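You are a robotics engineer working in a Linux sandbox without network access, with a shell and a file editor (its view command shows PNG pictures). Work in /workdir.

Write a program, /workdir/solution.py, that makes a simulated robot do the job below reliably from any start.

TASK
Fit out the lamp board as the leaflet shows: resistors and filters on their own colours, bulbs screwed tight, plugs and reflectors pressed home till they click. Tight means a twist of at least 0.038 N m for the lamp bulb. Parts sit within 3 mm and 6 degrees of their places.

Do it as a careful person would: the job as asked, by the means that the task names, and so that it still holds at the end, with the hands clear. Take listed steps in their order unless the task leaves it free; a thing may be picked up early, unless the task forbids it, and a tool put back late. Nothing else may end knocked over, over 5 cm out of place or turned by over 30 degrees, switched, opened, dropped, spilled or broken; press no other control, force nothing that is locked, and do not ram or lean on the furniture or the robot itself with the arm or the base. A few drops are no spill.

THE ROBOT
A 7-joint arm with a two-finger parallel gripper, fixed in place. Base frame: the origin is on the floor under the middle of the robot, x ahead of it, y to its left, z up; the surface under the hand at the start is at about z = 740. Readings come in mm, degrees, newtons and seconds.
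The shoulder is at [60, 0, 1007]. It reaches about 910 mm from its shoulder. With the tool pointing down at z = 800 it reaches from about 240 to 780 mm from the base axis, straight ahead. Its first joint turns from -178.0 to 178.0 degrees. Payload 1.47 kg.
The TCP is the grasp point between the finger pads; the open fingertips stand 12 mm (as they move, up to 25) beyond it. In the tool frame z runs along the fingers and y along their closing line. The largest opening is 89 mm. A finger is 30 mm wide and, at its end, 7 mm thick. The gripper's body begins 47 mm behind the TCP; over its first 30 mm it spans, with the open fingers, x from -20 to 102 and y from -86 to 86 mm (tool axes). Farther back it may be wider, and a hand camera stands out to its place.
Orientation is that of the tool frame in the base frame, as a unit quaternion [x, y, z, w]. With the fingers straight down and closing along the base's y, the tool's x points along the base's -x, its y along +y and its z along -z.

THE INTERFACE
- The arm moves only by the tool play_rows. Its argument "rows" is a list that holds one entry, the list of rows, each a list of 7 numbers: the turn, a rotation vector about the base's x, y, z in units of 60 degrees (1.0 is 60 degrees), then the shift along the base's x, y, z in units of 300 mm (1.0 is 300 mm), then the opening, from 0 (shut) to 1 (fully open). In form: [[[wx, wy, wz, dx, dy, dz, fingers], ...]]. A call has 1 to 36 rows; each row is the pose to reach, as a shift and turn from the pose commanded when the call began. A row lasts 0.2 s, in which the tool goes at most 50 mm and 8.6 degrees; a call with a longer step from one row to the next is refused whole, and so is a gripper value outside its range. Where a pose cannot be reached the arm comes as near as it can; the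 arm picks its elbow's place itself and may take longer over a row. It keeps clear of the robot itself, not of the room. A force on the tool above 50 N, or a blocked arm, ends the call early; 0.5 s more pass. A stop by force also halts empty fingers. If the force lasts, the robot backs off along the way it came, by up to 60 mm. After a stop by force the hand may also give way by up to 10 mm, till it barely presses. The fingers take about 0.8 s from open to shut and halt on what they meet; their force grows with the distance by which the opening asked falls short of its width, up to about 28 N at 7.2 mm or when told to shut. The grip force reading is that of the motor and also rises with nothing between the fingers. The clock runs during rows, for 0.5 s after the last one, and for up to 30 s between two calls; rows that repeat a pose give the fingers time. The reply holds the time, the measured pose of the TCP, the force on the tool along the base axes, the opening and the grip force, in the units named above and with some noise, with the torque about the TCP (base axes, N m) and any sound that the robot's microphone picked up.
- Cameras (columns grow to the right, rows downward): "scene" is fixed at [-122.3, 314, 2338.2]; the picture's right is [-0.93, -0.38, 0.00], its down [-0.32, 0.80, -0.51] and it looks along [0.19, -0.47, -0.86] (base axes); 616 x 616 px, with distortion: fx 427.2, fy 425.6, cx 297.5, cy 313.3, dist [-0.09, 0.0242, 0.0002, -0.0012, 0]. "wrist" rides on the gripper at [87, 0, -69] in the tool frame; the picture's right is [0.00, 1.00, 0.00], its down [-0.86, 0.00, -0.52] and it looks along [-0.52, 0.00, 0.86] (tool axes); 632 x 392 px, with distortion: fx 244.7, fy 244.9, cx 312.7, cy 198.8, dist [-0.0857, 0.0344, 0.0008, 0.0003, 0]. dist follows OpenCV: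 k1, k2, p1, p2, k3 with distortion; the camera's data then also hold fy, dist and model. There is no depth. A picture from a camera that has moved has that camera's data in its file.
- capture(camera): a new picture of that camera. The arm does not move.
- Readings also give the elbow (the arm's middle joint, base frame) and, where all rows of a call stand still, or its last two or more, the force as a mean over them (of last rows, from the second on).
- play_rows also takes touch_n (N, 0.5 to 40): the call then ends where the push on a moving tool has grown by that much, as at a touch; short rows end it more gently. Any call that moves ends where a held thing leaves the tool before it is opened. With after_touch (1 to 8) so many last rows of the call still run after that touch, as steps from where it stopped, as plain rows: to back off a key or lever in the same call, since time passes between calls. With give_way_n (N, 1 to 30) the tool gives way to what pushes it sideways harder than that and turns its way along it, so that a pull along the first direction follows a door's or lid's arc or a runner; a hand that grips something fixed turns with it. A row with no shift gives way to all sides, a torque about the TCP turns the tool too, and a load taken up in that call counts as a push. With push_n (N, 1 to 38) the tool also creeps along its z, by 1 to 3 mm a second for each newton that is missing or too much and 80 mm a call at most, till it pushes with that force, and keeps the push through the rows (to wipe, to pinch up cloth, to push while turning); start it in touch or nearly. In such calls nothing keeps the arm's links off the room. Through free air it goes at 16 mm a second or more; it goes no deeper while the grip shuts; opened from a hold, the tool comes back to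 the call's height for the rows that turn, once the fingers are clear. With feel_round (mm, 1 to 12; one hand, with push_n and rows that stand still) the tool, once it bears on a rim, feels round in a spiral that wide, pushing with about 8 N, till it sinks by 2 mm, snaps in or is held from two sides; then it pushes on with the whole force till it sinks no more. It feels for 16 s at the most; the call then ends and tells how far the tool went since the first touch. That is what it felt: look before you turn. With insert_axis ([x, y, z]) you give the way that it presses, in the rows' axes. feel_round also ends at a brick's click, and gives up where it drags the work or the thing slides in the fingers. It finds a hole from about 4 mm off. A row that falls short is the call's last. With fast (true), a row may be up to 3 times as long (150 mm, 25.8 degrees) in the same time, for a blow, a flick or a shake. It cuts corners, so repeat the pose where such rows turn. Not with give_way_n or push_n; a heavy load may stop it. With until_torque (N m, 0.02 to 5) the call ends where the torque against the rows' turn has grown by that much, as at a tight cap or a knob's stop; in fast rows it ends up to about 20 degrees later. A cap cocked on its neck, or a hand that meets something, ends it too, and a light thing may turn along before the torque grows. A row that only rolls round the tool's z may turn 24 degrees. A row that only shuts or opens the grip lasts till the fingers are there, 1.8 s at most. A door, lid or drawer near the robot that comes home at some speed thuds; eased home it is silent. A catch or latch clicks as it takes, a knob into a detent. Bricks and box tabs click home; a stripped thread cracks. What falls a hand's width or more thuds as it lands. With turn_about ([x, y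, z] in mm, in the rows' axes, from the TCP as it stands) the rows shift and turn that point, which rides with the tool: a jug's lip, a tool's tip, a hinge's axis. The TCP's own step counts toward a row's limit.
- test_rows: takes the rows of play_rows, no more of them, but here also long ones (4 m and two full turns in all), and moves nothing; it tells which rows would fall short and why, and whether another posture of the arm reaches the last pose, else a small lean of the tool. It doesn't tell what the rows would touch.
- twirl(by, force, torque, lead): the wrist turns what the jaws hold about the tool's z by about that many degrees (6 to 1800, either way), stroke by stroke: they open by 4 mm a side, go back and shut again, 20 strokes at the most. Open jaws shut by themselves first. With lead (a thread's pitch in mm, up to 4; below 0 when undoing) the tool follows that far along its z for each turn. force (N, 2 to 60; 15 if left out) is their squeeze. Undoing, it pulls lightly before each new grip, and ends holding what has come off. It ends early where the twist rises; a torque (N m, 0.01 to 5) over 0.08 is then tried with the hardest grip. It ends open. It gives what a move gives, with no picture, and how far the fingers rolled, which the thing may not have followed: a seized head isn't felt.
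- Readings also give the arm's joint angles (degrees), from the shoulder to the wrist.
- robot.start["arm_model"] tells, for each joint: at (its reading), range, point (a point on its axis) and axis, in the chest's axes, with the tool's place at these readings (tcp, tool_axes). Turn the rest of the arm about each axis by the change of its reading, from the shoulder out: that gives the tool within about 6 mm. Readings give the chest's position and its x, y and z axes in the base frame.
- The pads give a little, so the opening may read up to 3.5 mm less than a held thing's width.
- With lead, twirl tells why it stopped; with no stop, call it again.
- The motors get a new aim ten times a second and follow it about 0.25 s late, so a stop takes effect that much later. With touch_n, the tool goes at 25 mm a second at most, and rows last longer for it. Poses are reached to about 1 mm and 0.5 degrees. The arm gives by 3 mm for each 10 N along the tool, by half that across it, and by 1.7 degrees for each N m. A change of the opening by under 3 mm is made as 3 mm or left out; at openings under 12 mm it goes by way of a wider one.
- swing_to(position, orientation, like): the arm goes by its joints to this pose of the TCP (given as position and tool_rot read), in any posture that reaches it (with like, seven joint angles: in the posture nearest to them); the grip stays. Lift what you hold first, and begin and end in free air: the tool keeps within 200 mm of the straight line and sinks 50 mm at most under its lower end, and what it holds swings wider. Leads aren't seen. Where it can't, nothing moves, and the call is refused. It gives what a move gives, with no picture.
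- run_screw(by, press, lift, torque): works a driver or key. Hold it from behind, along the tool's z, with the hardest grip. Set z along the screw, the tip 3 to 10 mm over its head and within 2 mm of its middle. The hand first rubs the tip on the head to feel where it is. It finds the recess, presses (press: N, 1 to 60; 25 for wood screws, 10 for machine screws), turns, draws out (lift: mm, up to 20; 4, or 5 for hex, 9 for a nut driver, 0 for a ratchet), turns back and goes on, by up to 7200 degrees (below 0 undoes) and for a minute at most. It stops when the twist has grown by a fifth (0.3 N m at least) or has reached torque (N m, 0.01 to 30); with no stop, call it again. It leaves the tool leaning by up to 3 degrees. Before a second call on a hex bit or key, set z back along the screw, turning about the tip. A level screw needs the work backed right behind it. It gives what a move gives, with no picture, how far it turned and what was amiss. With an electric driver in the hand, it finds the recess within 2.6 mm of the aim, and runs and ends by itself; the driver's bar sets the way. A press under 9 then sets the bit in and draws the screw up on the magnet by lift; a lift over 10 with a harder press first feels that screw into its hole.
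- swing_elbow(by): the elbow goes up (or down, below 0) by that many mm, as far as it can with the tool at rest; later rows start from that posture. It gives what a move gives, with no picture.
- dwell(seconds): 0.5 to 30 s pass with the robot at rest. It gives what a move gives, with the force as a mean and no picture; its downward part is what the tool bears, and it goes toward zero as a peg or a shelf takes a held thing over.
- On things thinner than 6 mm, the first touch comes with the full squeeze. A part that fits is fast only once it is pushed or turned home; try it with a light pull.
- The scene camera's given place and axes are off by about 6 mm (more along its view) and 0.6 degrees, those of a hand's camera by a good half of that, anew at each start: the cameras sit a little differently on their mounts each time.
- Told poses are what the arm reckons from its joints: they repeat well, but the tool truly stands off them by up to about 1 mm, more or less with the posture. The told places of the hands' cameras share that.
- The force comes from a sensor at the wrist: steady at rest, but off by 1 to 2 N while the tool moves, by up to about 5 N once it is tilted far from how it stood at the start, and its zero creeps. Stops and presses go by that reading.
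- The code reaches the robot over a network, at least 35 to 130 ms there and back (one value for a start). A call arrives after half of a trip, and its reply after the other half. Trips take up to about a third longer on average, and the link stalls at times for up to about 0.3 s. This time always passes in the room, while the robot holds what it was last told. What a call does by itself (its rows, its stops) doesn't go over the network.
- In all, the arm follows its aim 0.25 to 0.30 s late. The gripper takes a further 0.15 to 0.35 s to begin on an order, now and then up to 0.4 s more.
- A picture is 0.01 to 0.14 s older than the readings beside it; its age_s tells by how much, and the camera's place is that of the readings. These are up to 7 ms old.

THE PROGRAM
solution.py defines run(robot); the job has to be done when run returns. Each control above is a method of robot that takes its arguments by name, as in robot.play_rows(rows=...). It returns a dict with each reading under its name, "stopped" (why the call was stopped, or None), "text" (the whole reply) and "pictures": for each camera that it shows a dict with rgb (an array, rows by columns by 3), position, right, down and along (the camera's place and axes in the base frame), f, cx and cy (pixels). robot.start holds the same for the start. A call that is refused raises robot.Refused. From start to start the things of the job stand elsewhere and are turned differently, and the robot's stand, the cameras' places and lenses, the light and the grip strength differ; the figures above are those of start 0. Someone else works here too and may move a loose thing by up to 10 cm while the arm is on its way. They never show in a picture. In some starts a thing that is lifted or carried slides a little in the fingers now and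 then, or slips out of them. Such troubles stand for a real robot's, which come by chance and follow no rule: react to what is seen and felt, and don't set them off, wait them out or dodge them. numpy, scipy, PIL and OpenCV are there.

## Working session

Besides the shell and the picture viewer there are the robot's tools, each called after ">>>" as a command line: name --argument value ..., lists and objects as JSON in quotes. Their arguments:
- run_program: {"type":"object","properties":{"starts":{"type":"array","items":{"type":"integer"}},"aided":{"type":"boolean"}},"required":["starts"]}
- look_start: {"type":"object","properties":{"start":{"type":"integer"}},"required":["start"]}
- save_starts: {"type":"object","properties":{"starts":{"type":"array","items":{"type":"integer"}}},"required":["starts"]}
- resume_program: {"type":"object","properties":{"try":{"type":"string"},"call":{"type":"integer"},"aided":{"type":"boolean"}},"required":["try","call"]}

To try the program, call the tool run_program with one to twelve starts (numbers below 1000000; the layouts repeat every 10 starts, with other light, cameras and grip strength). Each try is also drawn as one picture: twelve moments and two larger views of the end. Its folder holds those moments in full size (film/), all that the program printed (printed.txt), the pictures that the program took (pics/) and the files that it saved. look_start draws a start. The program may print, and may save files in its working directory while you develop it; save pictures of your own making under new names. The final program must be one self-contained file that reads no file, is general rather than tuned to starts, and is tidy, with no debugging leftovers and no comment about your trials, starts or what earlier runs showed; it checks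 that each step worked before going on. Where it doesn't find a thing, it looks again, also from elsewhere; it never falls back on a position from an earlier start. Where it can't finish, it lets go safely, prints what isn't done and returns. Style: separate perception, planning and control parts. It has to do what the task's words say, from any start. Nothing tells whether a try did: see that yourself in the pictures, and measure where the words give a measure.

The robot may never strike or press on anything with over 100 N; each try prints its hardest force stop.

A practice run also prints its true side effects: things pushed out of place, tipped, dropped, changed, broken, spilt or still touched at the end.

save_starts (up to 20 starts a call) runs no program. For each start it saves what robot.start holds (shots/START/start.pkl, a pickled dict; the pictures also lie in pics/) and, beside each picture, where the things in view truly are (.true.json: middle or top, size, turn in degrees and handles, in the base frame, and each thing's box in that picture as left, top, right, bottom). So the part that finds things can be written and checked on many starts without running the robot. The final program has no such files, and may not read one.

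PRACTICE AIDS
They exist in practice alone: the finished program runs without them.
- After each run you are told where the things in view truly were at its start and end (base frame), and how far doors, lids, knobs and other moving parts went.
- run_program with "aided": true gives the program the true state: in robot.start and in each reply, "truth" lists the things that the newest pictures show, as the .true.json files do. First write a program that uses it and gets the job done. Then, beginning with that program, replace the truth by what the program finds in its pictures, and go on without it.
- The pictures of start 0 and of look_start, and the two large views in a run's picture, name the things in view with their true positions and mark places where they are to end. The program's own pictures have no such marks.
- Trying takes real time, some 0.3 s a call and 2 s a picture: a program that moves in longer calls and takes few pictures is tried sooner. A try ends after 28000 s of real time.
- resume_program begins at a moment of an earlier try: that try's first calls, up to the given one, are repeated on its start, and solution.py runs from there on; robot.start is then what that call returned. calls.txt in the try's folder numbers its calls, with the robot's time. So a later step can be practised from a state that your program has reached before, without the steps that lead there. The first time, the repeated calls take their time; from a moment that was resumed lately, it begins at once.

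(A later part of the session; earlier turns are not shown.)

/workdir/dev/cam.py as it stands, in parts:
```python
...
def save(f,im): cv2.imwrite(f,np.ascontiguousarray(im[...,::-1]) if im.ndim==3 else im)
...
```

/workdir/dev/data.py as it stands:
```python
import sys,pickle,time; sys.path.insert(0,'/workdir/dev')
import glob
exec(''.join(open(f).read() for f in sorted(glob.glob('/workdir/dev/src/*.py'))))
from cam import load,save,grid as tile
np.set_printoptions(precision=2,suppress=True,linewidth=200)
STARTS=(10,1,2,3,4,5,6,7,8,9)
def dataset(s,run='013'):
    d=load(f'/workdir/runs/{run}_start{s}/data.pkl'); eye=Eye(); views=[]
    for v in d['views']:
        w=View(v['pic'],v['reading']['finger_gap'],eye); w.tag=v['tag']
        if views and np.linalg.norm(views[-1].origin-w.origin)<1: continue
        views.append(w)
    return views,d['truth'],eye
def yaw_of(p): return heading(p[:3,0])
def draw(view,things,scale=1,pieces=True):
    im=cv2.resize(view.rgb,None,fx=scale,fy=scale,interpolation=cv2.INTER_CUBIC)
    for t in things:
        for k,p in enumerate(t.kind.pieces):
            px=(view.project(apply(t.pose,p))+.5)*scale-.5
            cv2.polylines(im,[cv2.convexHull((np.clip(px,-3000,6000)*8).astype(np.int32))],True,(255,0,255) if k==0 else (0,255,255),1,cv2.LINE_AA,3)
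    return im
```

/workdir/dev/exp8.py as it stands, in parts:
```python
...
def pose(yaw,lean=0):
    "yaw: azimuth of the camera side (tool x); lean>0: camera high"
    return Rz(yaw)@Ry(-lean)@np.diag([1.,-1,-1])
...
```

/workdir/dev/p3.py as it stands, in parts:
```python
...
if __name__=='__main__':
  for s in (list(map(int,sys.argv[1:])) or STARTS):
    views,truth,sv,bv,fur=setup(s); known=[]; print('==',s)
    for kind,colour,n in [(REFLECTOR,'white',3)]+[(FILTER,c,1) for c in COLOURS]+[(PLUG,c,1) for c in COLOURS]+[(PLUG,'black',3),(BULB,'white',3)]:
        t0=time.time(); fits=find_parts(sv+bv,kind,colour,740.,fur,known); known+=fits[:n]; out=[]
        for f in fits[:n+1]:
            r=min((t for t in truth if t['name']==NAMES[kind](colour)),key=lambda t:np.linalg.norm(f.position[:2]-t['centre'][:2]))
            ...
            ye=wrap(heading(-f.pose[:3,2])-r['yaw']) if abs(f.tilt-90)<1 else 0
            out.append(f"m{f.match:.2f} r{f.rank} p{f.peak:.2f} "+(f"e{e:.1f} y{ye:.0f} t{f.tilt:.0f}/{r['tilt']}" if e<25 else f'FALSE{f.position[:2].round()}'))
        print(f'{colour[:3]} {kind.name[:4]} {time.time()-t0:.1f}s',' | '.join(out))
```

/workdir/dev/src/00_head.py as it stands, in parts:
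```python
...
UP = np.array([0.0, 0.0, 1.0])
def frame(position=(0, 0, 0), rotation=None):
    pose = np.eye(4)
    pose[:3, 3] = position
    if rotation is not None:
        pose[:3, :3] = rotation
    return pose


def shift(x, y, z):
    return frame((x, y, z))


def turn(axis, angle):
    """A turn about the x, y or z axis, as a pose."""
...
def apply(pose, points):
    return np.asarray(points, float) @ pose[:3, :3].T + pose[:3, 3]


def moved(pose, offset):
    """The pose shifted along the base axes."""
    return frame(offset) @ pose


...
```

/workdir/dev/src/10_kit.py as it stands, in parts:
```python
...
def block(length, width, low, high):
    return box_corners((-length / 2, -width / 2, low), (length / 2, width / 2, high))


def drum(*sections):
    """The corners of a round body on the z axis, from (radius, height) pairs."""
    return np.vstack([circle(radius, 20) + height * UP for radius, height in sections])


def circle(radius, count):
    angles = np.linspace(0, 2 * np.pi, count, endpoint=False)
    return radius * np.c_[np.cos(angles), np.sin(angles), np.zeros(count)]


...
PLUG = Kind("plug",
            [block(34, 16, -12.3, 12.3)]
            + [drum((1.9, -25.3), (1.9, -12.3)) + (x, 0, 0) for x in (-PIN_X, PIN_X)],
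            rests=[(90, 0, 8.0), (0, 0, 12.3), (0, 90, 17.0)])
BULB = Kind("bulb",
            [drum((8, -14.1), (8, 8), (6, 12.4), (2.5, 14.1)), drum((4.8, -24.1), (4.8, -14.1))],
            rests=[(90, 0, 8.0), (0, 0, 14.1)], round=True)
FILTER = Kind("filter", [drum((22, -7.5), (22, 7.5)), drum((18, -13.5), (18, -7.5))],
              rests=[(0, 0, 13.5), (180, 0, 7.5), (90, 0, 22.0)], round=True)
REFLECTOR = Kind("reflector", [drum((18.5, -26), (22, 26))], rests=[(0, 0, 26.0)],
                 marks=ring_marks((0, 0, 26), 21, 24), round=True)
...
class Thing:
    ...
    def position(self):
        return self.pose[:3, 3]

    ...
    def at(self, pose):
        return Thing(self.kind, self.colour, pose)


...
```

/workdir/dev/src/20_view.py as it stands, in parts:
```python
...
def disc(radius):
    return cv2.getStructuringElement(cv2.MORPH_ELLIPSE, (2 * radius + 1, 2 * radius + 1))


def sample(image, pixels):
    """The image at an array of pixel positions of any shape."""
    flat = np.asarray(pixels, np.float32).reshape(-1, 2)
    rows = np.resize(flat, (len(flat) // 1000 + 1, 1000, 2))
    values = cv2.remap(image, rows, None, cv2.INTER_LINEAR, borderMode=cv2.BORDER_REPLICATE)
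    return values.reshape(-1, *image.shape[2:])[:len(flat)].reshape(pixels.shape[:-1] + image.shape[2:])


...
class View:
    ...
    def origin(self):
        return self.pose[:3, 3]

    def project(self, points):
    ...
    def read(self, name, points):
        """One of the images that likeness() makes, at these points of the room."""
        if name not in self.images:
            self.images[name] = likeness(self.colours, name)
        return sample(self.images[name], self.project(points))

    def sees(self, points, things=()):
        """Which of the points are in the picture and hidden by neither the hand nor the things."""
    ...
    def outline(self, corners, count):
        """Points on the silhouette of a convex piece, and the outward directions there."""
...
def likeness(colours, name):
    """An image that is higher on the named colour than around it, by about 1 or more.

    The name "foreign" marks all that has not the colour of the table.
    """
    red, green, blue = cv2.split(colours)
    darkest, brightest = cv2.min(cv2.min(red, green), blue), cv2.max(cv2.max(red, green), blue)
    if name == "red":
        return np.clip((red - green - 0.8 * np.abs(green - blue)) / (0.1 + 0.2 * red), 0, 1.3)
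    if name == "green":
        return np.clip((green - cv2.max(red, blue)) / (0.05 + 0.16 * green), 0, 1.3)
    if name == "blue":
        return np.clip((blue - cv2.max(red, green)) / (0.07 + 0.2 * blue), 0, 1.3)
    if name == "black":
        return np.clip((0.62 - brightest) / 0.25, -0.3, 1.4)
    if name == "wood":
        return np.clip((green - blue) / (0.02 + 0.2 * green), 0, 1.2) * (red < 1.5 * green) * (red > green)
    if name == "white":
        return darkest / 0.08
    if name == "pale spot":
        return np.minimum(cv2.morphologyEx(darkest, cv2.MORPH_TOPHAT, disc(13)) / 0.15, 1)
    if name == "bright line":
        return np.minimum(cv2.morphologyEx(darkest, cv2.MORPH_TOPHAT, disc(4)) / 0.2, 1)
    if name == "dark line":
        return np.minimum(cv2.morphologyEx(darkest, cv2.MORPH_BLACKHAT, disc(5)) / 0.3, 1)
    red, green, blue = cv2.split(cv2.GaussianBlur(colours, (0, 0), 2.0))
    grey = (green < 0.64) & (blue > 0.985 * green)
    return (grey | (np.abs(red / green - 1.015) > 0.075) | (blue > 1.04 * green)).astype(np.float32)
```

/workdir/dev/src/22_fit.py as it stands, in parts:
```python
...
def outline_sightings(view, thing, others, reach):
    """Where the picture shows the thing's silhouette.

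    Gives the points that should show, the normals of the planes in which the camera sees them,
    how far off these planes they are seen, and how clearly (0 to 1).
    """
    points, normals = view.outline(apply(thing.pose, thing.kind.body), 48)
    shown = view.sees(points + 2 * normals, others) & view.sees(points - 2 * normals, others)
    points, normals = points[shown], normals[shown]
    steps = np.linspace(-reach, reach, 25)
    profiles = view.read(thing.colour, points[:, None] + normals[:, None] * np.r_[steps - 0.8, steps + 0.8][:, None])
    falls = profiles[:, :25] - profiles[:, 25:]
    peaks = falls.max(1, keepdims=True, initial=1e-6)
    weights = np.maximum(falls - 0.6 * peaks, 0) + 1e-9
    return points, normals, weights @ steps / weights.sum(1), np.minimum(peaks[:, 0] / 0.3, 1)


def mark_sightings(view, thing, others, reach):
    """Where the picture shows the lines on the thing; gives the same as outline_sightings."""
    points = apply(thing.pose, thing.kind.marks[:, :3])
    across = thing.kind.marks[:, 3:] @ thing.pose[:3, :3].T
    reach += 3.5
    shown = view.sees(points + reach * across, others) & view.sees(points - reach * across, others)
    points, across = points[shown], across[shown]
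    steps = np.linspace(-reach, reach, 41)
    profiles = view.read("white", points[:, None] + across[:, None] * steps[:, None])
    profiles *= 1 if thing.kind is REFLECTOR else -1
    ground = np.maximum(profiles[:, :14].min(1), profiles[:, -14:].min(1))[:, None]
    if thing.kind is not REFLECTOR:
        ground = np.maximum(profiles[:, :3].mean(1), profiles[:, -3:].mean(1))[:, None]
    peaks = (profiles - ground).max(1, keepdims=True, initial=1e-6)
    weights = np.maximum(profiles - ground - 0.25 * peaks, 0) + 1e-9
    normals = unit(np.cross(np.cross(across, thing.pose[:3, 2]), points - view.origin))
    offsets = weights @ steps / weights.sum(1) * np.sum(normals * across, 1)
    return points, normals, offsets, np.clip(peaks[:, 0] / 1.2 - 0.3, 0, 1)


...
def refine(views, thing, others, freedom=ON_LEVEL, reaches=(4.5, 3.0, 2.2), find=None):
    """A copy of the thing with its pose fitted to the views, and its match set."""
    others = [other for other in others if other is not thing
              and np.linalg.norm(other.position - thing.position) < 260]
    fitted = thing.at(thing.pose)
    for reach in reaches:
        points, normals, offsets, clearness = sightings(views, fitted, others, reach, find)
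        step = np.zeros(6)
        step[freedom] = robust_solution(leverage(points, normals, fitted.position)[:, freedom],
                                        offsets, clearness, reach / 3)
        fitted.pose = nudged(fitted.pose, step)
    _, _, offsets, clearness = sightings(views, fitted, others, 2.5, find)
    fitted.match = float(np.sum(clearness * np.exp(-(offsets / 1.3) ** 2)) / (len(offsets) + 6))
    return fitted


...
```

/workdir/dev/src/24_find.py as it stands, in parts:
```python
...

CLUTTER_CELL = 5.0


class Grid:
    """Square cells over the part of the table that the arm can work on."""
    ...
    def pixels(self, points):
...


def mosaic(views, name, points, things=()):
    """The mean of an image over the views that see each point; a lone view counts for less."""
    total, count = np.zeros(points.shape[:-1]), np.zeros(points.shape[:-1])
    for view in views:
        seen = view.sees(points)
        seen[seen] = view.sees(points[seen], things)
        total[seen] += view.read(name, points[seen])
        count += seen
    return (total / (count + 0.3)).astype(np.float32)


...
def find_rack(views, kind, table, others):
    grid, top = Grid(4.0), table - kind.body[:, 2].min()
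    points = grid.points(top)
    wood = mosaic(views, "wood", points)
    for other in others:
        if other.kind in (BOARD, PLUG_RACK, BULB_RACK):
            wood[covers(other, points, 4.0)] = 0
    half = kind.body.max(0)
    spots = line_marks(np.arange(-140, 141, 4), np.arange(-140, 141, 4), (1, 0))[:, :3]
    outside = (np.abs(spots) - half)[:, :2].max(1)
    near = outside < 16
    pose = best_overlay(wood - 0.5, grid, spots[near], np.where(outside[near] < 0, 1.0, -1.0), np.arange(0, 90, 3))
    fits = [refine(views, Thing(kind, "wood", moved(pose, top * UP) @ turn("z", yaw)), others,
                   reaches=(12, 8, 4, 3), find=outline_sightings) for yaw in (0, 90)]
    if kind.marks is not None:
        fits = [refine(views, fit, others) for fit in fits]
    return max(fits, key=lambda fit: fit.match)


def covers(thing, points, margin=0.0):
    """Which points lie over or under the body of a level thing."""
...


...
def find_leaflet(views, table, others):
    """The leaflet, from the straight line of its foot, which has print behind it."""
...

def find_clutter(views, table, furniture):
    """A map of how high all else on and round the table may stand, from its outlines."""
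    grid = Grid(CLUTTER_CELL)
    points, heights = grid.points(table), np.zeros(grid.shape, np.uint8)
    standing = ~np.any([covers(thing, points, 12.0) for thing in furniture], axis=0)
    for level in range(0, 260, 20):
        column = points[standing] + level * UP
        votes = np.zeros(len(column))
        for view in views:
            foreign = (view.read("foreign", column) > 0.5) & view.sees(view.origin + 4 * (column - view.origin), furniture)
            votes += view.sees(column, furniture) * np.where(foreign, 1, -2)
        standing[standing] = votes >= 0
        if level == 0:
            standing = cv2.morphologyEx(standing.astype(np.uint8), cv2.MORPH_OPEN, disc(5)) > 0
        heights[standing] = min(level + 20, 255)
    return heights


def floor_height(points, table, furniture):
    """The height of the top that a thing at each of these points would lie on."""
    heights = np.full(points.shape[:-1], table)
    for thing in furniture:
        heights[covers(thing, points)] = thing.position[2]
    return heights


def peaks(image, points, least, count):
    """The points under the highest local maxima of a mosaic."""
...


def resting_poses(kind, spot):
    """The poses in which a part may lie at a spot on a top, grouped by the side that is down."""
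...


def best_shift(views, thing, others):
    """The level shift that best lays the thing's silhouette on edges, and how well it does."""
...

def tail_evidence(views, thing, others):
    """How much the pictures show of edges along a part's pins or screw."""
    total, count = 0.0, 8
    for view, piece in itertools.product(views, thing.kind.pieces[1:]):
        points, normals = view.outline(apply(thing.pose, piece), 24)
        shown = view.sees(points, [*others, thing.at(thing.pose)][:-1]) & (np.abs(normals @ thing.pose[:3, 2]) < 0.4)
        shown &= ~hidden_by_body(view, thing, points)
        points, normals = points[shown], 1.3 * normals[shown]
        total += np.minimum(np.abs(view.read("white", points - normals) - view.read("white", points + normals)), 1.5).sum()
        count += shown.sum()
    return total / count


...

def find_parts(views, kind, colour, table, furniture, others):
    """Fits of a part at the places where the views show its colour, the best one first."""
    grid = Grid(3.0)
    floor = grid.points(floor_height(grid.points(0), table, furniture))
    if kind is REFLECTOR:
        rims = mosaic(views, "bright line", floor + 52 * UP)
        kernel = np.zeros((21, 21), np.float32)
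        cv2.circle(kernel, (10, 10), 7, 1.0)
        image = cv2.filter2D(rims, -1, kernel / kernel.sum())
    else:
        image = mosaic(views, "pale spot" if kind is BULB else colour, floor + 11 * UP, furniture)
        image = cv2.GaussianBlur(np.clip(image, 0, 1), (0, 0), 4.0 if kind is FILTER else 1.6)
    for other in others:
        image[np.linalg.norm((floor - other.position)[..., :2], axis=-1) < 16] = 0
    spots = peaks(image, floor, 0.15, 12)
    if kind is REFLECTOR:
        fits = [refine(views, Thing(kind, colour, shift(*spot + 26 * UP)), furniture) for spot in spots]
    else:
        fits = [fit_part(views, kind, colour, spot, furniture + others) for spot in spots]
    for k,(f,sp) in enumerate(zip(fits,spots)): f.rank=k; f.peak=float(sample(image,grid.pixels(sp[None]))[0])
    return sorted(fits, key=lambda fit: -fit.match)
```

View /workdir/dev/a.png

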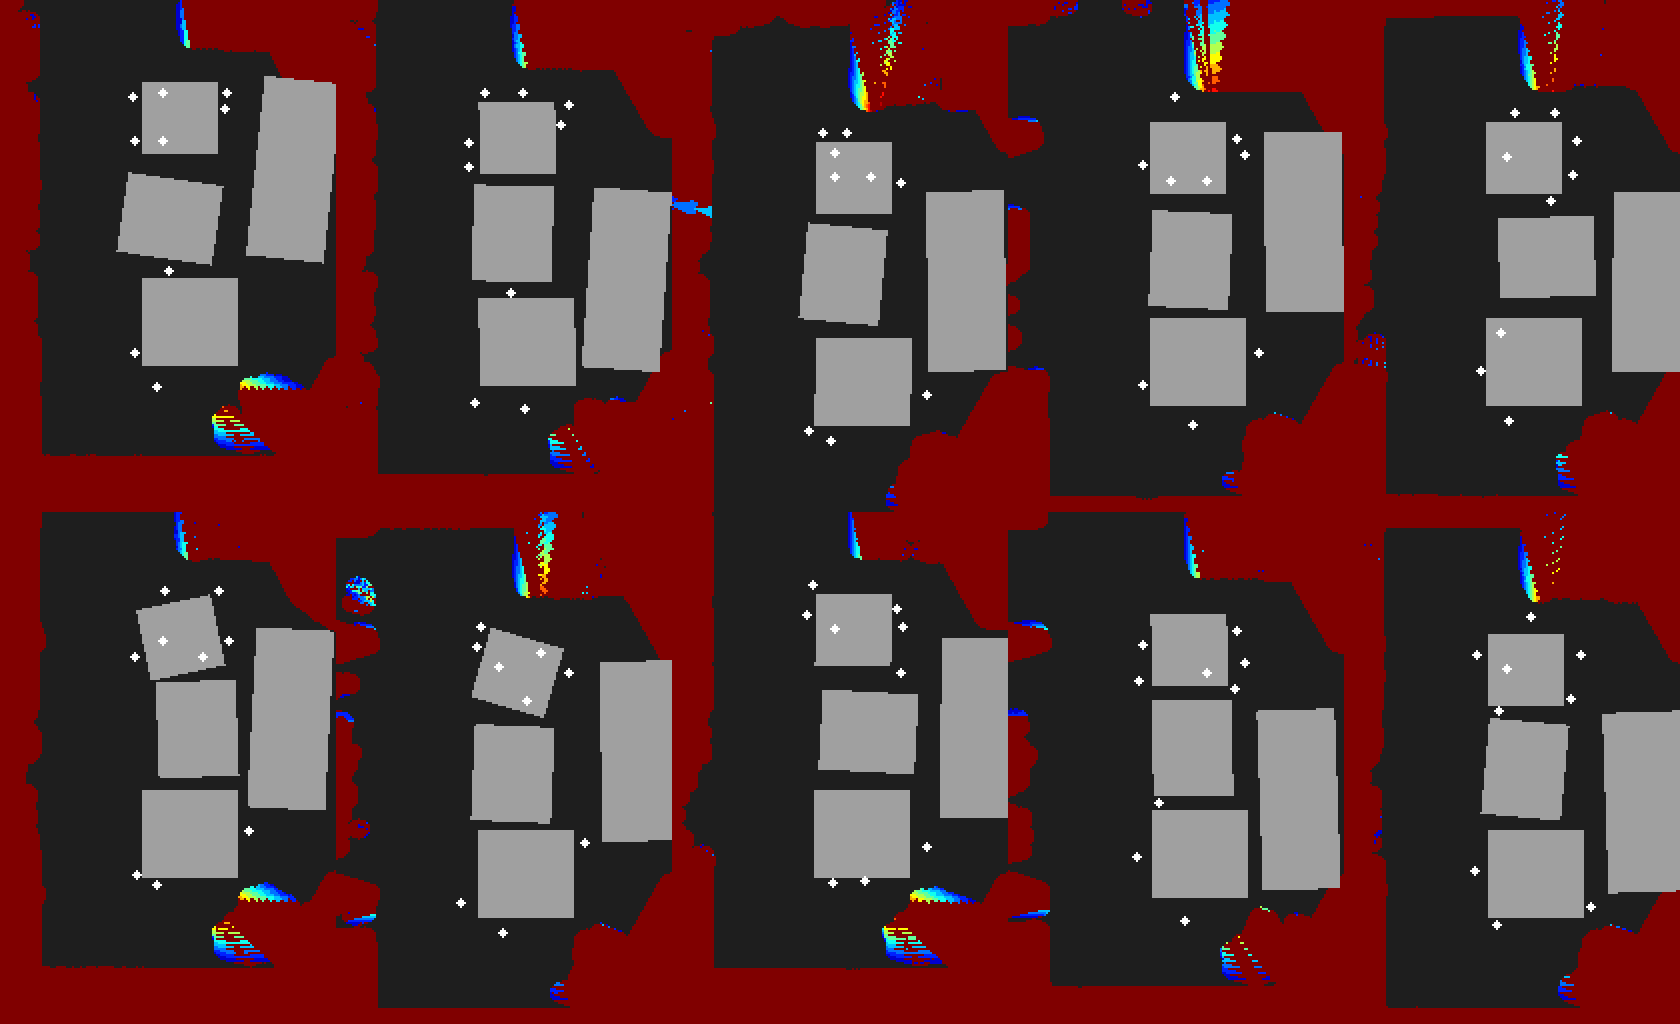

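```bash
cd /workdir/dev; python3 - <<'E'
s=open('src/24_find.py').read()
a=s.index('def find_clutter('); b=s.index('def floor_height(')
s=s[:a]+'''def find_clutter(views, table, furniture):
    """A map of the wide patches where neither the bare table nor the kit shows."""
    points = MAP.points(table)
    votes = sum(view.sees(points, furniture) * np.where(view.read("foreign", points) > 0.5, 1, -2)
                for view in views)
    foreign = (votes >= 0) & ~np.any([covers(thing, points, 12.0) for thing in furniture], axis=0)
    return cv2.morphologyEx(foreign.astype(np.uint8), cv2.MORPH_OPEN, disc(9)) > 0


'''+s[b:]
s=s.replace('CLUTTER_CELL = 5.0\n\n\n','')
s=s.replace('''def mosaic(''','''MAP = Grid(3.0)


def mosaic(''')
s=s.replace('def find_parts(views, kind, colour, table, furniture, others):','def find_parts(views, kind, colour, table, furniture, others, barred):')
s=s.replace("    for other in others:\n        image[np","    image[barred] = 0\n    for other in others:\n        image[np")
open('src/24_find.py','w').write(s)
s=open('p3.py').read()
s=s.replace("known=[]; print","known=[]; lf=find_leaflet(sv+bv,740.,fur); barred=find_clutter(sv+bv,740.,fur)|covers(lf,MAP.points(740.),3); barred=cv2.dilate(barred.astype(np.uint8),disc(2))>0; print").replace("fur,known)","fur,known,barred)")
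s=s.replace("            out.append(","            if k<n and ims is not None and kind is not REFLECTOR:\n                for v in sorted((v for v in sv+bv if v.sees(f.position[None]+6*UP,fur)[0]),key=lambda v:np.linalg.norm(v.origin-f.position))[:2]: ims.append(cv2.getRectSubPix(draw(v,[f],3),(156,156),tuple(map(float,v.project(f.position)*3+1))))\n            out.append(").replace("for f in fits[:n+1]","for k,f in enumerate(fits[:n+1])").replace("  for s in (list","  ims=[]\n  for s in (list")
s+="  save('a.png',tile(ims[:96],12))\n"
open('p3.py','w').write(s)
E
python3 p3.py 10 1 3 8 | grep -v refl
```

```text
== 10
red filt 0.9s m0.64 r0 p0.89 e1.0 y0 t0/0 | m0.35 r2 p0.31 FALSE[969. -83.]
gre filt 1.0s m0.48 r0 p0.86 e0.9 y0 t0/0 | m0.34 r1 p0.68 FALSE[ 708. -356.]
blu filt 1.0s m0.41 r0 p0.86 e1.8 y0 t180/0 | m0.37 r1 p0.70 FALSE[ 485. -388.]
red plug 1.6s m0.42 r0 p1.00 e0.6 y2 t90/90 | m0.34 r4 p0.50 FALSE[977. -84.]
gre plug 1.9s m0.66 r0 p0.99 e1.3 y13 t90/90 | m0.24 r8 p0.27 FALSE[ 704. -345.]
blu plug 1.9s m0.68 r0 p1.00 e1.7 y-2 t90/90 | m0.31 r3 p0.73 FALSE[759. 309.]
bla plug 1.0s m0.38 r0 p1.00 FALSE[242. -22.] | m0.38 r2 p1.00 FALSE[242. -22.] | m0.38 r1 p1.00 FALSE[242. -22.] | m0.37 r7 p1.00 FALSE[242.  24.]
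whi bulb 2.2s m0.68 r0 p0.89 e10.3 y-180 t90/90 | m0.55 r7 p0.81 e1.2 y3 t90/90 | m0.51 r8 p0.79 e0.6 y-2 t90/90 | m0.38 r4 p0.85 FALSE[ 507. -117.]
== 1
red filt 0.8s m0.69 r0 p0.89 e1.8 y0 t0/0 | m0.28 r3 p0.27 FALSE[645.  10.]
gre filt 0.9s m0.63 r0 p0.87 e1.9 y0 t0/0 | m0.38 r1 p0.72 FALSE[ 734. -375.]
blu filt 0.9s m0.58 r4 p0.63 FALSE[ 526. -400.] | m0.40 r0 p0.85 e2.7 y0 t0/0
red plug 1.2s m0.71 r0 p1.00 e1.4 y-0 t90/90 | m0.25 r3 p0.52 FALSE[626.  10.]
gre plug 1.4s m0.50 r0 p1.00 e3.3 y7 t90/90 | m0.44 r4 p0.66 FALSE[1017.  -20.]
blu plug 1.8s m0.32 r8 p0.31 FALSE[ 572. -128.] | m0.32 r10 p0.28 FALSE[ 572. -128.]
bla plug 0.8s m0.39 r10 p1.00 FALSE[243.  21.] | m0.39 r9 p1.00 FALSE[243.  21.] | m0.39 r4 p1.00 FALSE[243.  21.] | m0.39 r6 p1.00 FALSE[243.  21.]
whi bulb 1.9s m0.73 r2 p0.84 e1.8 y2 t90/90 | m0.63 r1 p0.84 e1.9 y-2 t90/90 | m0.43 r0 p0.85 FALSE[970.   3.] | m0.42 r8 p0.79 FALSE[ 673. -149.]
== 3
red filt 0.9s m0.66 r0 p0.89 e0.9 y0 t0/0 | m0.36 r1 p0.74 FALSE[ 733. -252.]
gre filt 1.0s m0.66 r0 p0.85 e1.3 y0 t0/0 | m0.40 r1 p0.69 FALSE[ 727. -291.]
blu filt 1.1s m0.45 r0 p0.85 e1.3 y0 t0/0 | m0.37 r1 p0.70 FALSE[758. 409.]
red plug 1.6s m0.58 r0 p1.00 e2.1 y2 t90/90 | m0.33 r7 p0.28 FALSE[582. 101.]
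gre plug 1.6s m0.44 r0 p0.99 e1.3 y4 t90/90 | m0.29 r11 p0.22 FALSE[586.  13.]
blu plug 1.1s m0.42 r0 p0.99 e2.3 y0 t0/0 | m0.41 r6 p0.75 FALSE[803. 389.]
bla plug 0.9s m0.48 r8 p1.00 FALSE[243.  27.] | m0.46 r11 p1.00 FALSE[243.  27.] | m0.42 r0 p1.00 FALSE[243. -25.] | m0.40 r2 p1.00 FALSE[243. -25.]
whi bulb 2.4s m0.55 r3 p0.81 e0.8 y-4 t90/90 | m0.44 r5 p0.80 FALSE[681. 104.] | m0.44 r8 p0.79 FALSE[690. -80.] | m0.42 r11 p0.77 FALSE[685.  27.]
== 8
red filt 1.1s m0.64 r0 p0.89 e2.9 y0 t0/0 | m0.42 r1 p0.72 FALSE[ 724. -340.]
gre filt 1.1s m0.54 r0 p0.86 e3.2 y0 t0/0 | m0.30 r1 p0.70 FALSE[ 730. -265.]
blu filt 1.1s m0.41 r0 p0.85 e3.7 y0 t180/0 | m0.41 r6 p0.37 FALSE[972. -14.]
red plug 1.5s m0.55 r0 p1.00 e2.3 y-1 t90/90 | m0.38 r4 p0.57 FALSE[972.  53.]
gre plug 1.5s m0.48 r0 p0.99 e3.5 y1 t90/90 | m0.29 r1 p0.94 FALSE[1002.   20.]
blu plug 1.5s m0.40 r6 p0.67 FALSE[980. -16.] | m0.35 r0 p0.98 e2.3 y0 t0/0
bla plug 0.8s m0.40 r4 p1.00 FALSE[244.  24.] | m0.40 r5 p1.00 FALSE[244.  24.] | m0.40 r7 p1.00 FALSE[244.  24.] | m0.40 r9 p1.00 FALSE[244.  24.]
whi bulb 2.1s m0.67 r11 p0.80 e2.9 y90 t90/90 | m0.45 r8 p0.80 FALSE[ 691. -146.] | m0.45 r2 p0.84 FALSE[970.  44.] | m0.44 r5 p0.81 FALSE[692. -36.]
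```

View /workdir/dev/a.png

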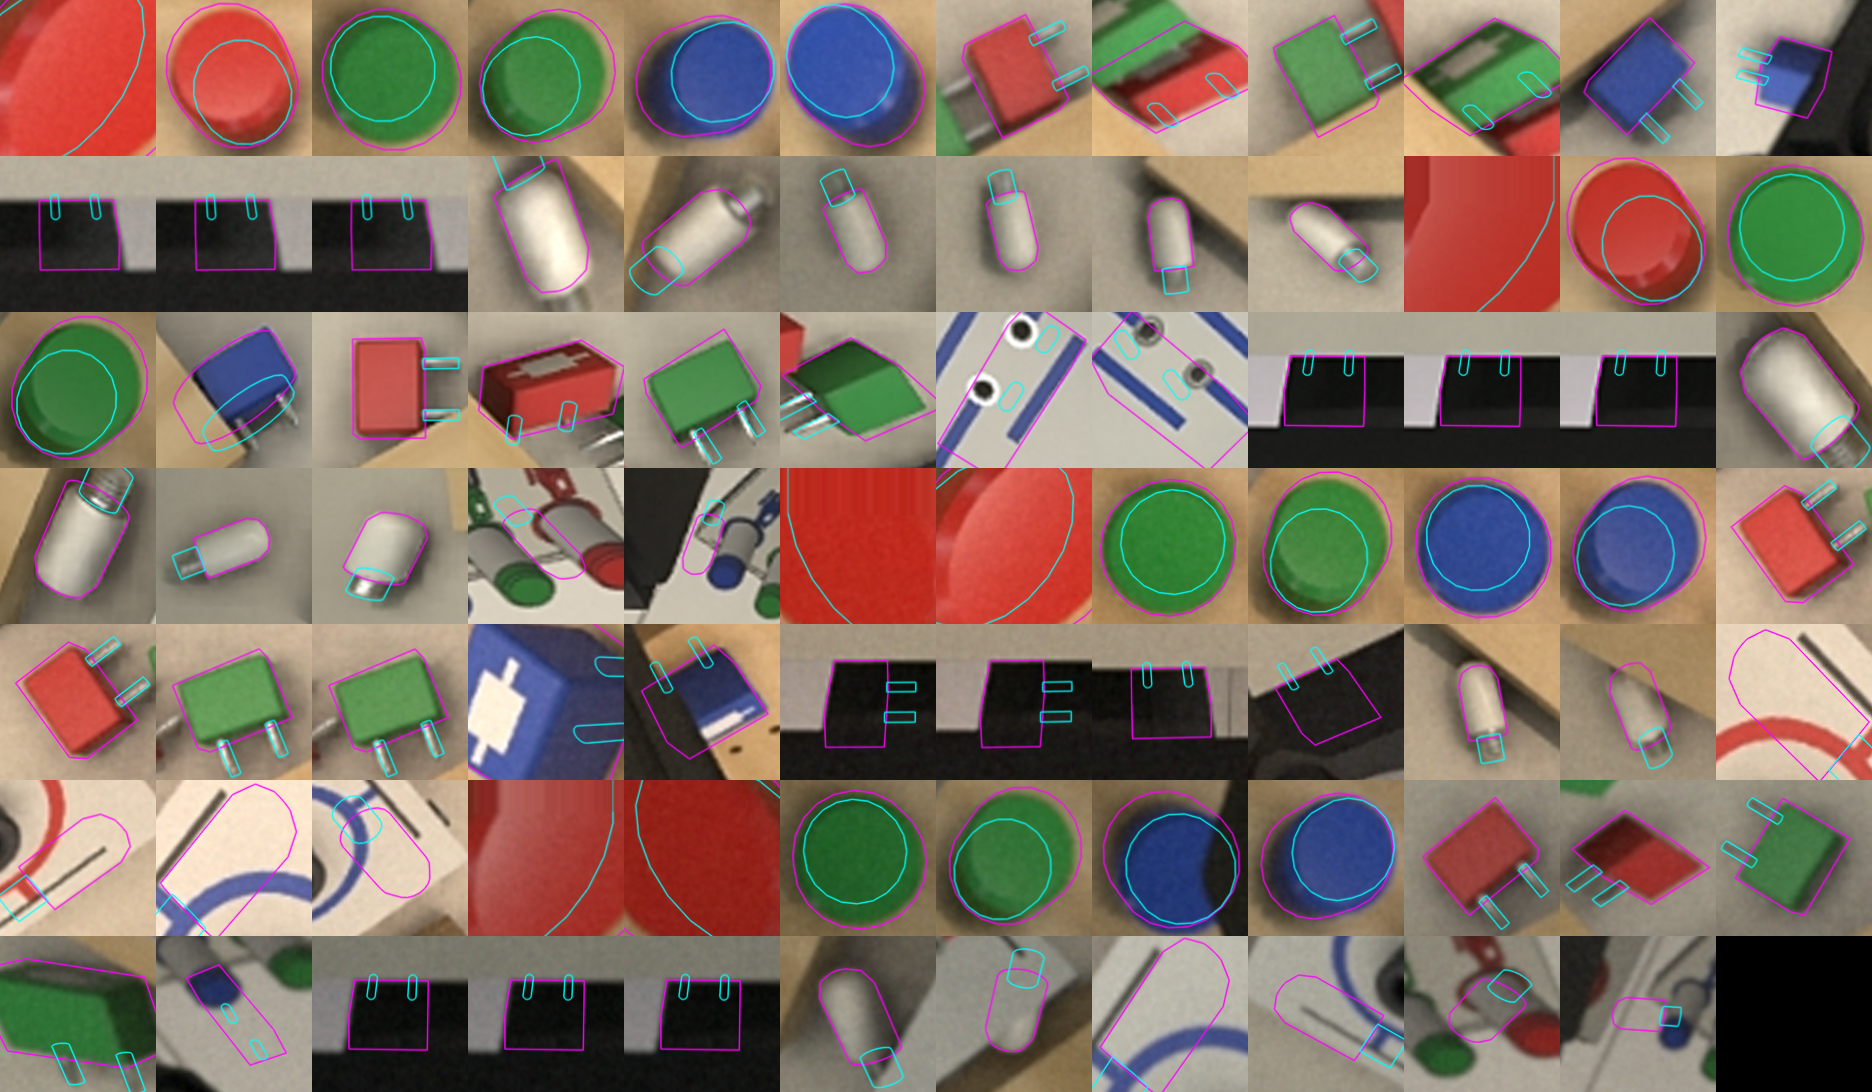

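```bash
cd /workdir/dev; python3 - <<'E'
s=open('src/10_kit.py').read()
s=s.replace('''def drum(''','''def bevelled(corners, bevel):
    """A box about the origin with its edges broken."""
    return np.vstack([corners - bevel * np.sign(corners) * (1 - axis) for axis in np.eye(3)])


def drum(''')
s=s.replace("[block(34, 16, -12.3, 12.3)]","[bevelled(block(34, 16, -12.3, 12.3), 1.0)]")
s=s.replace("[drum((22, -7.5), (22, 7.5)), drum((18, -13.5), (18, -7.5))]","[drum((22, -7.5), (22, 6.5), (21, 7.5)), drum((18, -13.5), (18, -7.5))]")
open('src/10_kit.py','w').write(s)

s=open('src/20_view.py').read()
s=s.replace('''    if name == "pale spot":
        return np.minimum(cv2.morphologyEx(darkest, cv2.MORPH_TOPHAT, disc(13)) / 0.15, 1)
''','''    if name == "colours":
        return colours
''')
open('src/20_view.py','w').write(s)

s=open('src/22_fit.py').read()
a=s.index('    steps = np.linspace(-reach, reach, 25)'); b=s.index('def mark_sightings')
s=s[:a]+'''    steps = np.linspace(-reach, reach, 21)
    lines = points[:, None] + normals[:, None] * steps[:, None]

    def fall(name, width):
        inner, outer = view.read(name, np.array([lines - width * normals[:, None], lines + width * normals[:, None]]))
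        return inner - outer

    contrast = np.clip(fall(thing.colour, 1.8), 0, 1)
    sharpness = np.linalg.norm(fall("colours", 0.6), axis=-1) * contrast
    weights = np.maximum(sharpness - 0.6 * sharpness.max(1, keepdims=True, initial=0), 0) + 1e-9
    weights /= weights.sum(1, keepdims=True)
    return points, normals, weights @ steps, np.minimum(np.sum(weights * contrast, 1) / 0.6, 1)


'''+s[b:]
s=s.replace("np.exp(-(offsets / 1.3) ** 2)","np.exp(-(offsets / 1.6) ** 2)")
open('src/22_fit.py','w').write(s)

s=open('src/24_find.py').read()
a=s.index('def tail_evidence(')
s=s[:a]+'''def fullness(views, thing, others):
    """The share of the thing's silhouette that is filled with its colour."""
    filled = []
    for view in views:
        points, normals = view.outline(apply(thing.pose, thing.kind.body), 24)
        inner = np.vstack([thing.position + share * (points - thing.position) for share in (0.3, 0.55, 0.8)])
        ground = np.median(view.read(thing.colour, points + 3 * normals))
        filled.extend(np.clip((view.read(thing.colour, inner[view.sees(inner, others)]) - ground) / 0.3, 0, 1))
    return float(np.mean(filled)) if filled else 0.0


def tail_evidence(views, thing, others):
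    """How clearly the pictures show the sides of a part's pins or screw, 0 to 1."""
    total, count = 0.0, 8
    for view, piece in itertools.product(views, thing.kind.pieces[1:]):
        points, normals = view.outline(apply(thing.pose, piece), 24)
        body = cv2.convexHull(view.project(apply(thing.pose, thing.kind.body)).astype(np.float32))
        shown = view.sees(points, others) & (np.abs(normals @ thing.pose[:3, 2]) < 0.4)
        shown &= [cv2.pointPolygonTest(body, pixel, True) < -2 for pixel in view.project(points).tolist()]
        across = points[shown, None] + normals[shown, None] * np.linspace(-2, 2, 5)[:, None]
        total += np.minimum(np.ptp(view.read("white", across), axis=1) / 2, 1).sum()
        count += shown.sum()
    return total / count


def best_views(views, point, others, count):
    """The views that show a point from nearest and steepest."""
    def coarseness(view):
        way = view.origin - point
        return np.linalg.norm(way) ** 3 / way[2] ** 2
    return sorted((view for view in views if view.sees(point[None], others)[0]), key=coarseness)[:count]


def fit_part(views, kind, colour, spot, others):
    """The best pose of a part that lies near a spot on a top."""
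    others = [other for other in others if np.linalg.norm(other.position - spot) < 260]
    views = best_views(views, spot + 14 * UP, others, 3)
    if not views:
        return Thing(kind, colour, frame(spot), 0.0)
    fits = []
    for poses in resting_poses(kind, spot):
        tries = [best_shift(views, Thing(kind, colour, pose), others) for pose in poses]
        best = max(range(len(poses)), key=lambda k: tries[k][0])
        fits.append(refine(views, Thing(kind, colour, moved(poses[best], tries[best][1])), others))
        fits[-1].match *= fullness(views, fits[-1], others)
    best = max(fits, key=lambda fit: fit.match)
    best.all = [f.match for f in fits]; best.ev=[0,0]
    if kind in (PLUG, BULB) and abs(best.tilt - 90) < 1:
        flipped = refine(views, best.at(best.pose @ turn("x", 180)), others)
        flipped.match *= fullness(views, flipped, others); flipped.all=best.all
        ev=[tail_evidence(views, t, others)+t.match for t in (best, flipped)]
        best = (best, flipped)[int(np.argmax(ev))]; best.ev=sorted(ev)
    return best


def capsule_map(views, points, furniture):
    """A mosaic of how much each place looks like a bulb: pale, and darker on all sides."""
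    total, count = np.zeros(MAP.shape, np.float32), np.full(MAP.shape, 0.3, np.float32)
    core, surround = [(-6, 0), (0, 0), (6, 0)], [(-20, 0), (20, 0), (-7, -11), (7, -11), (-7, 11), (7, 11)]
    for view in views:
        seen = view.sees(points)
        seen[seen] = view.sees(points[seen], furniture)
        flat = cv2.GaussianBlur(view.read("white", points), (0, 0), 0.5)
        best = np.zeros_like(flat)
        for yaw in range(0, 180, 20):
            shifted = [cv2.warpAffine(flat, np.c_[np.eye(2), turn("z", yaw)[:2, :2] @ spot / MAP.cell], flat.shape[::-1])
                       for spot in core + surround]
            best = np.maximum(best, np.mean(shifted[:3], 0) - np.max(shifted[3:], 0))
        weight = seen * (np.maximum(view.origin[2] - points[..., 2], 1) / np.linalg.norm(view.origin - points, axis=-1)) ** 4
        total += weight * np.minimum(best, 1.5)
        count += weight
    return total / count


def find_parts(views, kind, colour, table, furniture, others, barred):
    """Fits of a part at the places where the views show its colour, the best one first."""
    floor = MAP.points(floor_height(MAP.points(0), table, furniture))
    if kind is REFLECTOR:
        kernel = cv2.circle(np.zeros((21, 21), np.float32), (10, 10), 7, 1.0)
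        image = cv2.filter2D(mosaic(views, "bright line", floor + 52 * UP), -1, kernel / kernel.sum())
    elif kind is BULB:
        image = cv2.GaussianBlur(capsule_map(views, floor + 11 * UP, furniture), (0, 0), 0.7)
    else:
        image = mosaic(views, colour, floor + 11 * UP, furniture)
        image = cv2.GaussianBlur(np.clip(image, 0, 1), (0, 0), 4.0 if kind is FILTER else 2.0)
    image[barred] = 0
    for other in others:
        image[np.linalg.norm((floor - other.position)[..., :2], axis=-1) < other.kind.body[:, :2].max() + 2] = 0
    spots = peaks(image, floor, 0.1 if kind in (BULB,REFLECTOR) else 0.45, 10)
    if kind is REFLECTOR:
        fits = [refine(views, Thing(kind, colour, shift(*spot + 26 * UP)), furniture) for spot in spots]
    else:
        fits = [fit_part(views, kind, colour, spot, furniture + others) for spot in spots]
    for k,(f,sp) in enumerate(zip(fits,spots)): f.rank=k; f.peak=float(sample(image,MAP.pixels(sp[None]))[0])
    out=[]
    for f in sorted(fits, key=lambda fit: -fit.match):
        if all(np.linalg.norm(f.position-g.position)>14 for g in out): out.append(f)
    return out
'''
open('src/24_find.py','w').write(s)
s=open('p3.py').read()
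s=s.replace("covers(lf,MAP.points(740.),3);","covers(lf,MAP.points(740.),3); P=MAP.points(0); barred|=(P[...,0]<285)|(np.hypot(P[...,0],P[...,1])>900);")
s=s.replace("if k<n and ims is not None and kind is not REFLECTOR","if k<n and kind is not REFLECTOR and (e>4 or abs(ye)>8 or f.match<.5)").replace("for v in sorted((v for v in sv+bv if v.sees(f.position[None]+6*UP,fur)[0]),key=lambda v:np.linalg.norm(v.origin-f.position))[:2]","for v in best_views(sv+bv,f.position+6*UP,fur,2)")
s=s.replace("        print(f'{colour[:3]}","        if kind in(PLUG,BULB) or len(fits)<n or fits[n-1].match<.55 or 'FALSE' in ''.join(out[:n]) or (len(fits)>n and fits[n].match>.35): print(f'{colour[:3]}")
s=s.replace("f\"m{f.match:.2f} r{f.rank} p{f.peak:.2f} \"","f\"m{f.match:.2f} p{f.peak:.2f} d{np.diff(getattr(f,'ev',[0,0]))[0]:.2f} \"")
open('p3.py','w').write(s)
E
python3 p3.py 10 1 3 8 9
```

```text
== 10
whi refl 0.3s m0.69 p0.54 d0.00 e0.5 y0 t0/0 | m0.58 p0.47 d0.00 e0.4 y0 t0/0 | m0.52 p0.35 d0.00 e0.8 y0 t0/0 | m0.19 p0.21 d0.00 FALSE[602. -70.]
blu filt 0.6s m0.59 p0.86 d0.00 e0.7 y0 t0/0 | m0.39 p0.70 d0.00 FALSE[ 497. -396.]
red plug 0.7s m0.47 p0.98 d0.11 e0.6 y0 t90/90 | m0.31 p0.47 d0.09 FALSE[611.  94.]
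gre plug 0.6s m0.75 p0.98 d0.44 e0.8 y14 t90/90 | m0.28 p0.48 d0.02 FALSE[616. 243.]
blu plug 0.7s m0.83 p0.98 d0.46 e1.2 y-1 t90/90 | m0.32 p0.69 d0.00 FALSE[758. 308.]
bla plug 1.7s m0.76 p0.85 d0.00 e1.0 y0 t0/0 | m0.72 p0.88 d0.00 e1.1 y0 t0/0 | m0.71 p0.98 d0.49 e1.2 y-1 t90/90 | m0.48 p0.71 d0.39 FALSE[ 505. -361.]
whi bulb 1.6s m0.66 p1.24 d0.04 e8.4 y-178 t90/90 | m0.62 p1.24 d0.10 e0.9 y3 t90/90 | m0.58 p0.65 d0.20 FALSE[637.  66.] | m0.54 p1.16 d0.05 e0.2 y0 t90/90
== 1
gre filt 0.5s m0.75 p0.87 d0.00 e2.0 y0 t0/0 | m0.38 p0.72 d0.00 FALSE[ 733. -374.]
blu filt 0.7s m0.61 p0.85 d0.00 e2.1 y0 t0/0 | m0.54 p0.63 d0.00 FALSE[ 526. -399.]
red plug 1.0s m0.79 p0.98 d0.53 e1.1 y-0 t90/90 | m0.48 p0.54 d0.22 FALSE[618. 128.]
gre plug 0.5s m0.67 p0.98 d0.68 e2.6 y4 t90/90 | m0.00 p0.59 d0.00 FALSE[636. 302.]
blu plug 0.7s m0.68 p0.97 d0.52 e2.1 y1 t90/90 | m0.31 p0.80 d0.06 FALSE[804. 343.]
bla plug 1.9s m0.83 p0.89 d0.53 e1.2 y-0 t90/90 | m0.68 p0.99 d0.48 e2.6 y-1 t90/90 | m0.62 p0.99 d0.60 e1.3 y-1 t90/90 | m0.29 p0.60 d0.04 FALSE[484.  25.]
whi bulb 1.4s m0.79 p1.19 d0.21 e1.9 y2 t90/90 | m0.73 p1.18 d0.41 e1.9 y-1 t90/90 | m0.68 p1.21 d0.46 e1.7 y3 t90/90 | m0.06 p1.01 d0.00 FALSE[739. 266.]
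== 3
red filt 0.5s m0.75 p0.89 d0.00 e1.1 y0 t0/0 | m0.47 p0.74 d0.00 FALSE[ 732. -252.]
gre filt 0.5s m0.79 p0.85 d0.00 e1.3 y0 t0/0 | m0.39 p0.69 d0.00 FALSE[ 727. -291.]
red plug 1.2s m0.75 p0.99 d0.64 e1.7 y1 t90/90 | m0.39 p0.51 d0.32 FALSE[619. 181.]
gre plug 0.5s m0.73 p0.97 d0.73 e1.4 y1 t90/90 | m0.00 p0.49 d0.00 FALSE[600. 323.]
blu plug 1.0s m0.79 p0.96 d0.00 e1.0 y0 t0/0 | m0.43 p0.70 d0.10 FALSE[803. 390.]
bla plug 1.8s m0.83 p0.97 d0.00 e1.0 y0 t0/0 | m0.76 p0.93 d0.00 e13.2 y0 t0/180 | m0.70 p0.99 d0.48 e1.6 y-1 t90/90 | m0.34 p0.64 d0.08 FALSE[503.  -3.]
whi bulb 1.3s m0.62 p1.22 d0.38 e2.7 y-4 t90/90 | m0.60 p1.17 d0.36 e1.6 y-1 t90/90 | m0.47 p0.94 d0.31 e1.5 y0 t90/90 | m0.34 p0.69 d0.14 FALSE[710. 234.]
== 8
red plug 1.2s m0.69 p0.98 d0.42 e2.4 y-0 t90/90 | m0.46 p0.64 d0.13 FALSE[621. 128.]
gre plug 0.6s m0.73 p0.98 d0.53 e3.4 y-2 t90/90 | m0.35 p0.47 d0.05 FALSE[619. 274.]
blu plug 0.9s m0.73 p0.95 d0.00 e2.5 y0 t0/0 | m0.32 p0.81 d0.07 FALSE[765. 355.]
bla plug 1.9s m0.75 p0.92 d0.62 e2.7 y90 t90/90 | m0.66 p0.99 d0.50 e2.7 y-1 t90/90 | m0.65 p0.98 d0.25 e2.7 y-3 t90/90 | m0.33 p0.96 d0.01 FALSE[ 618. -641.]
whi bulb 1.4s m0.61 p1.18 d0.18 e3.9 y-2 t90/90 | m0.60 p1.16 d0.23 e2.5 y91 t90/90 | m0.55 p1.22 d0.06 e4.6 y-6 t90/90 | m0.35 p0.56 d0.20 FALSE[586.  20.]
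== 9
whi refl 0.3s m0.64 p0.57 d0.00 e1.6 y0 t0/0 | m0.55 p0.45 d0.00 e1.5 y0 t0/0 | m0.52 p0.63 d0.00 e1.1 y0 t0/0 | m0.23 p0.22 d0.00 FALSE[711. 385.]
gre filt 0.5s m0.79 p0.85 d0.00 e1.6 y0 t0/0 | m0.55 p0.68 d0.00 FALSE[ 616. -384.]
blu filt 0.7s m0.63 p0.86 d0.00 e1.6 y0 t0/0 | m0.39 p0.70 d0.00 FALSE[ 700. -176.]
red plug 1.2s m0.68 p0.98 d0.63 e2.7 y3 t90/90 | m0.56 p0.52 d0.09 FALSE[631. 181.]
gre plug 0.5s m0.82 p0.98 d0.62 e1.6 y52 t90/90 | m0.30 p0.50 d0.04 FALSE[625. 324.]
blu plug 0.9s m0.77 p0.97 d0.73 e0.5 y2 t90/90 | m0.42 p0.65 d0.02 FALSE[803. 388.]
bla plug 1.8s m0.77 p0.90 d0.00 e1.4 y0 t0/0 | m0.71 p1.00 d0.71 e1.8 y0 t90/90 | m0.58 p0.77 d0.06 FALSE[801. 388.] | m0.34 p0.99 d0.18 e7.1 y165 t90/43
whi bulb 1.2s m0.63 p1.18 d0.15 e1.6 y-1 t90/90 | m0.61 p1.02 d0.00 e4.8 y0 t0/90 | m0.48 p1.04 d0.37 e0.5 y0 t90/90 | m0.28 p0.78 d0.06 FALSE[716. 235.]
```

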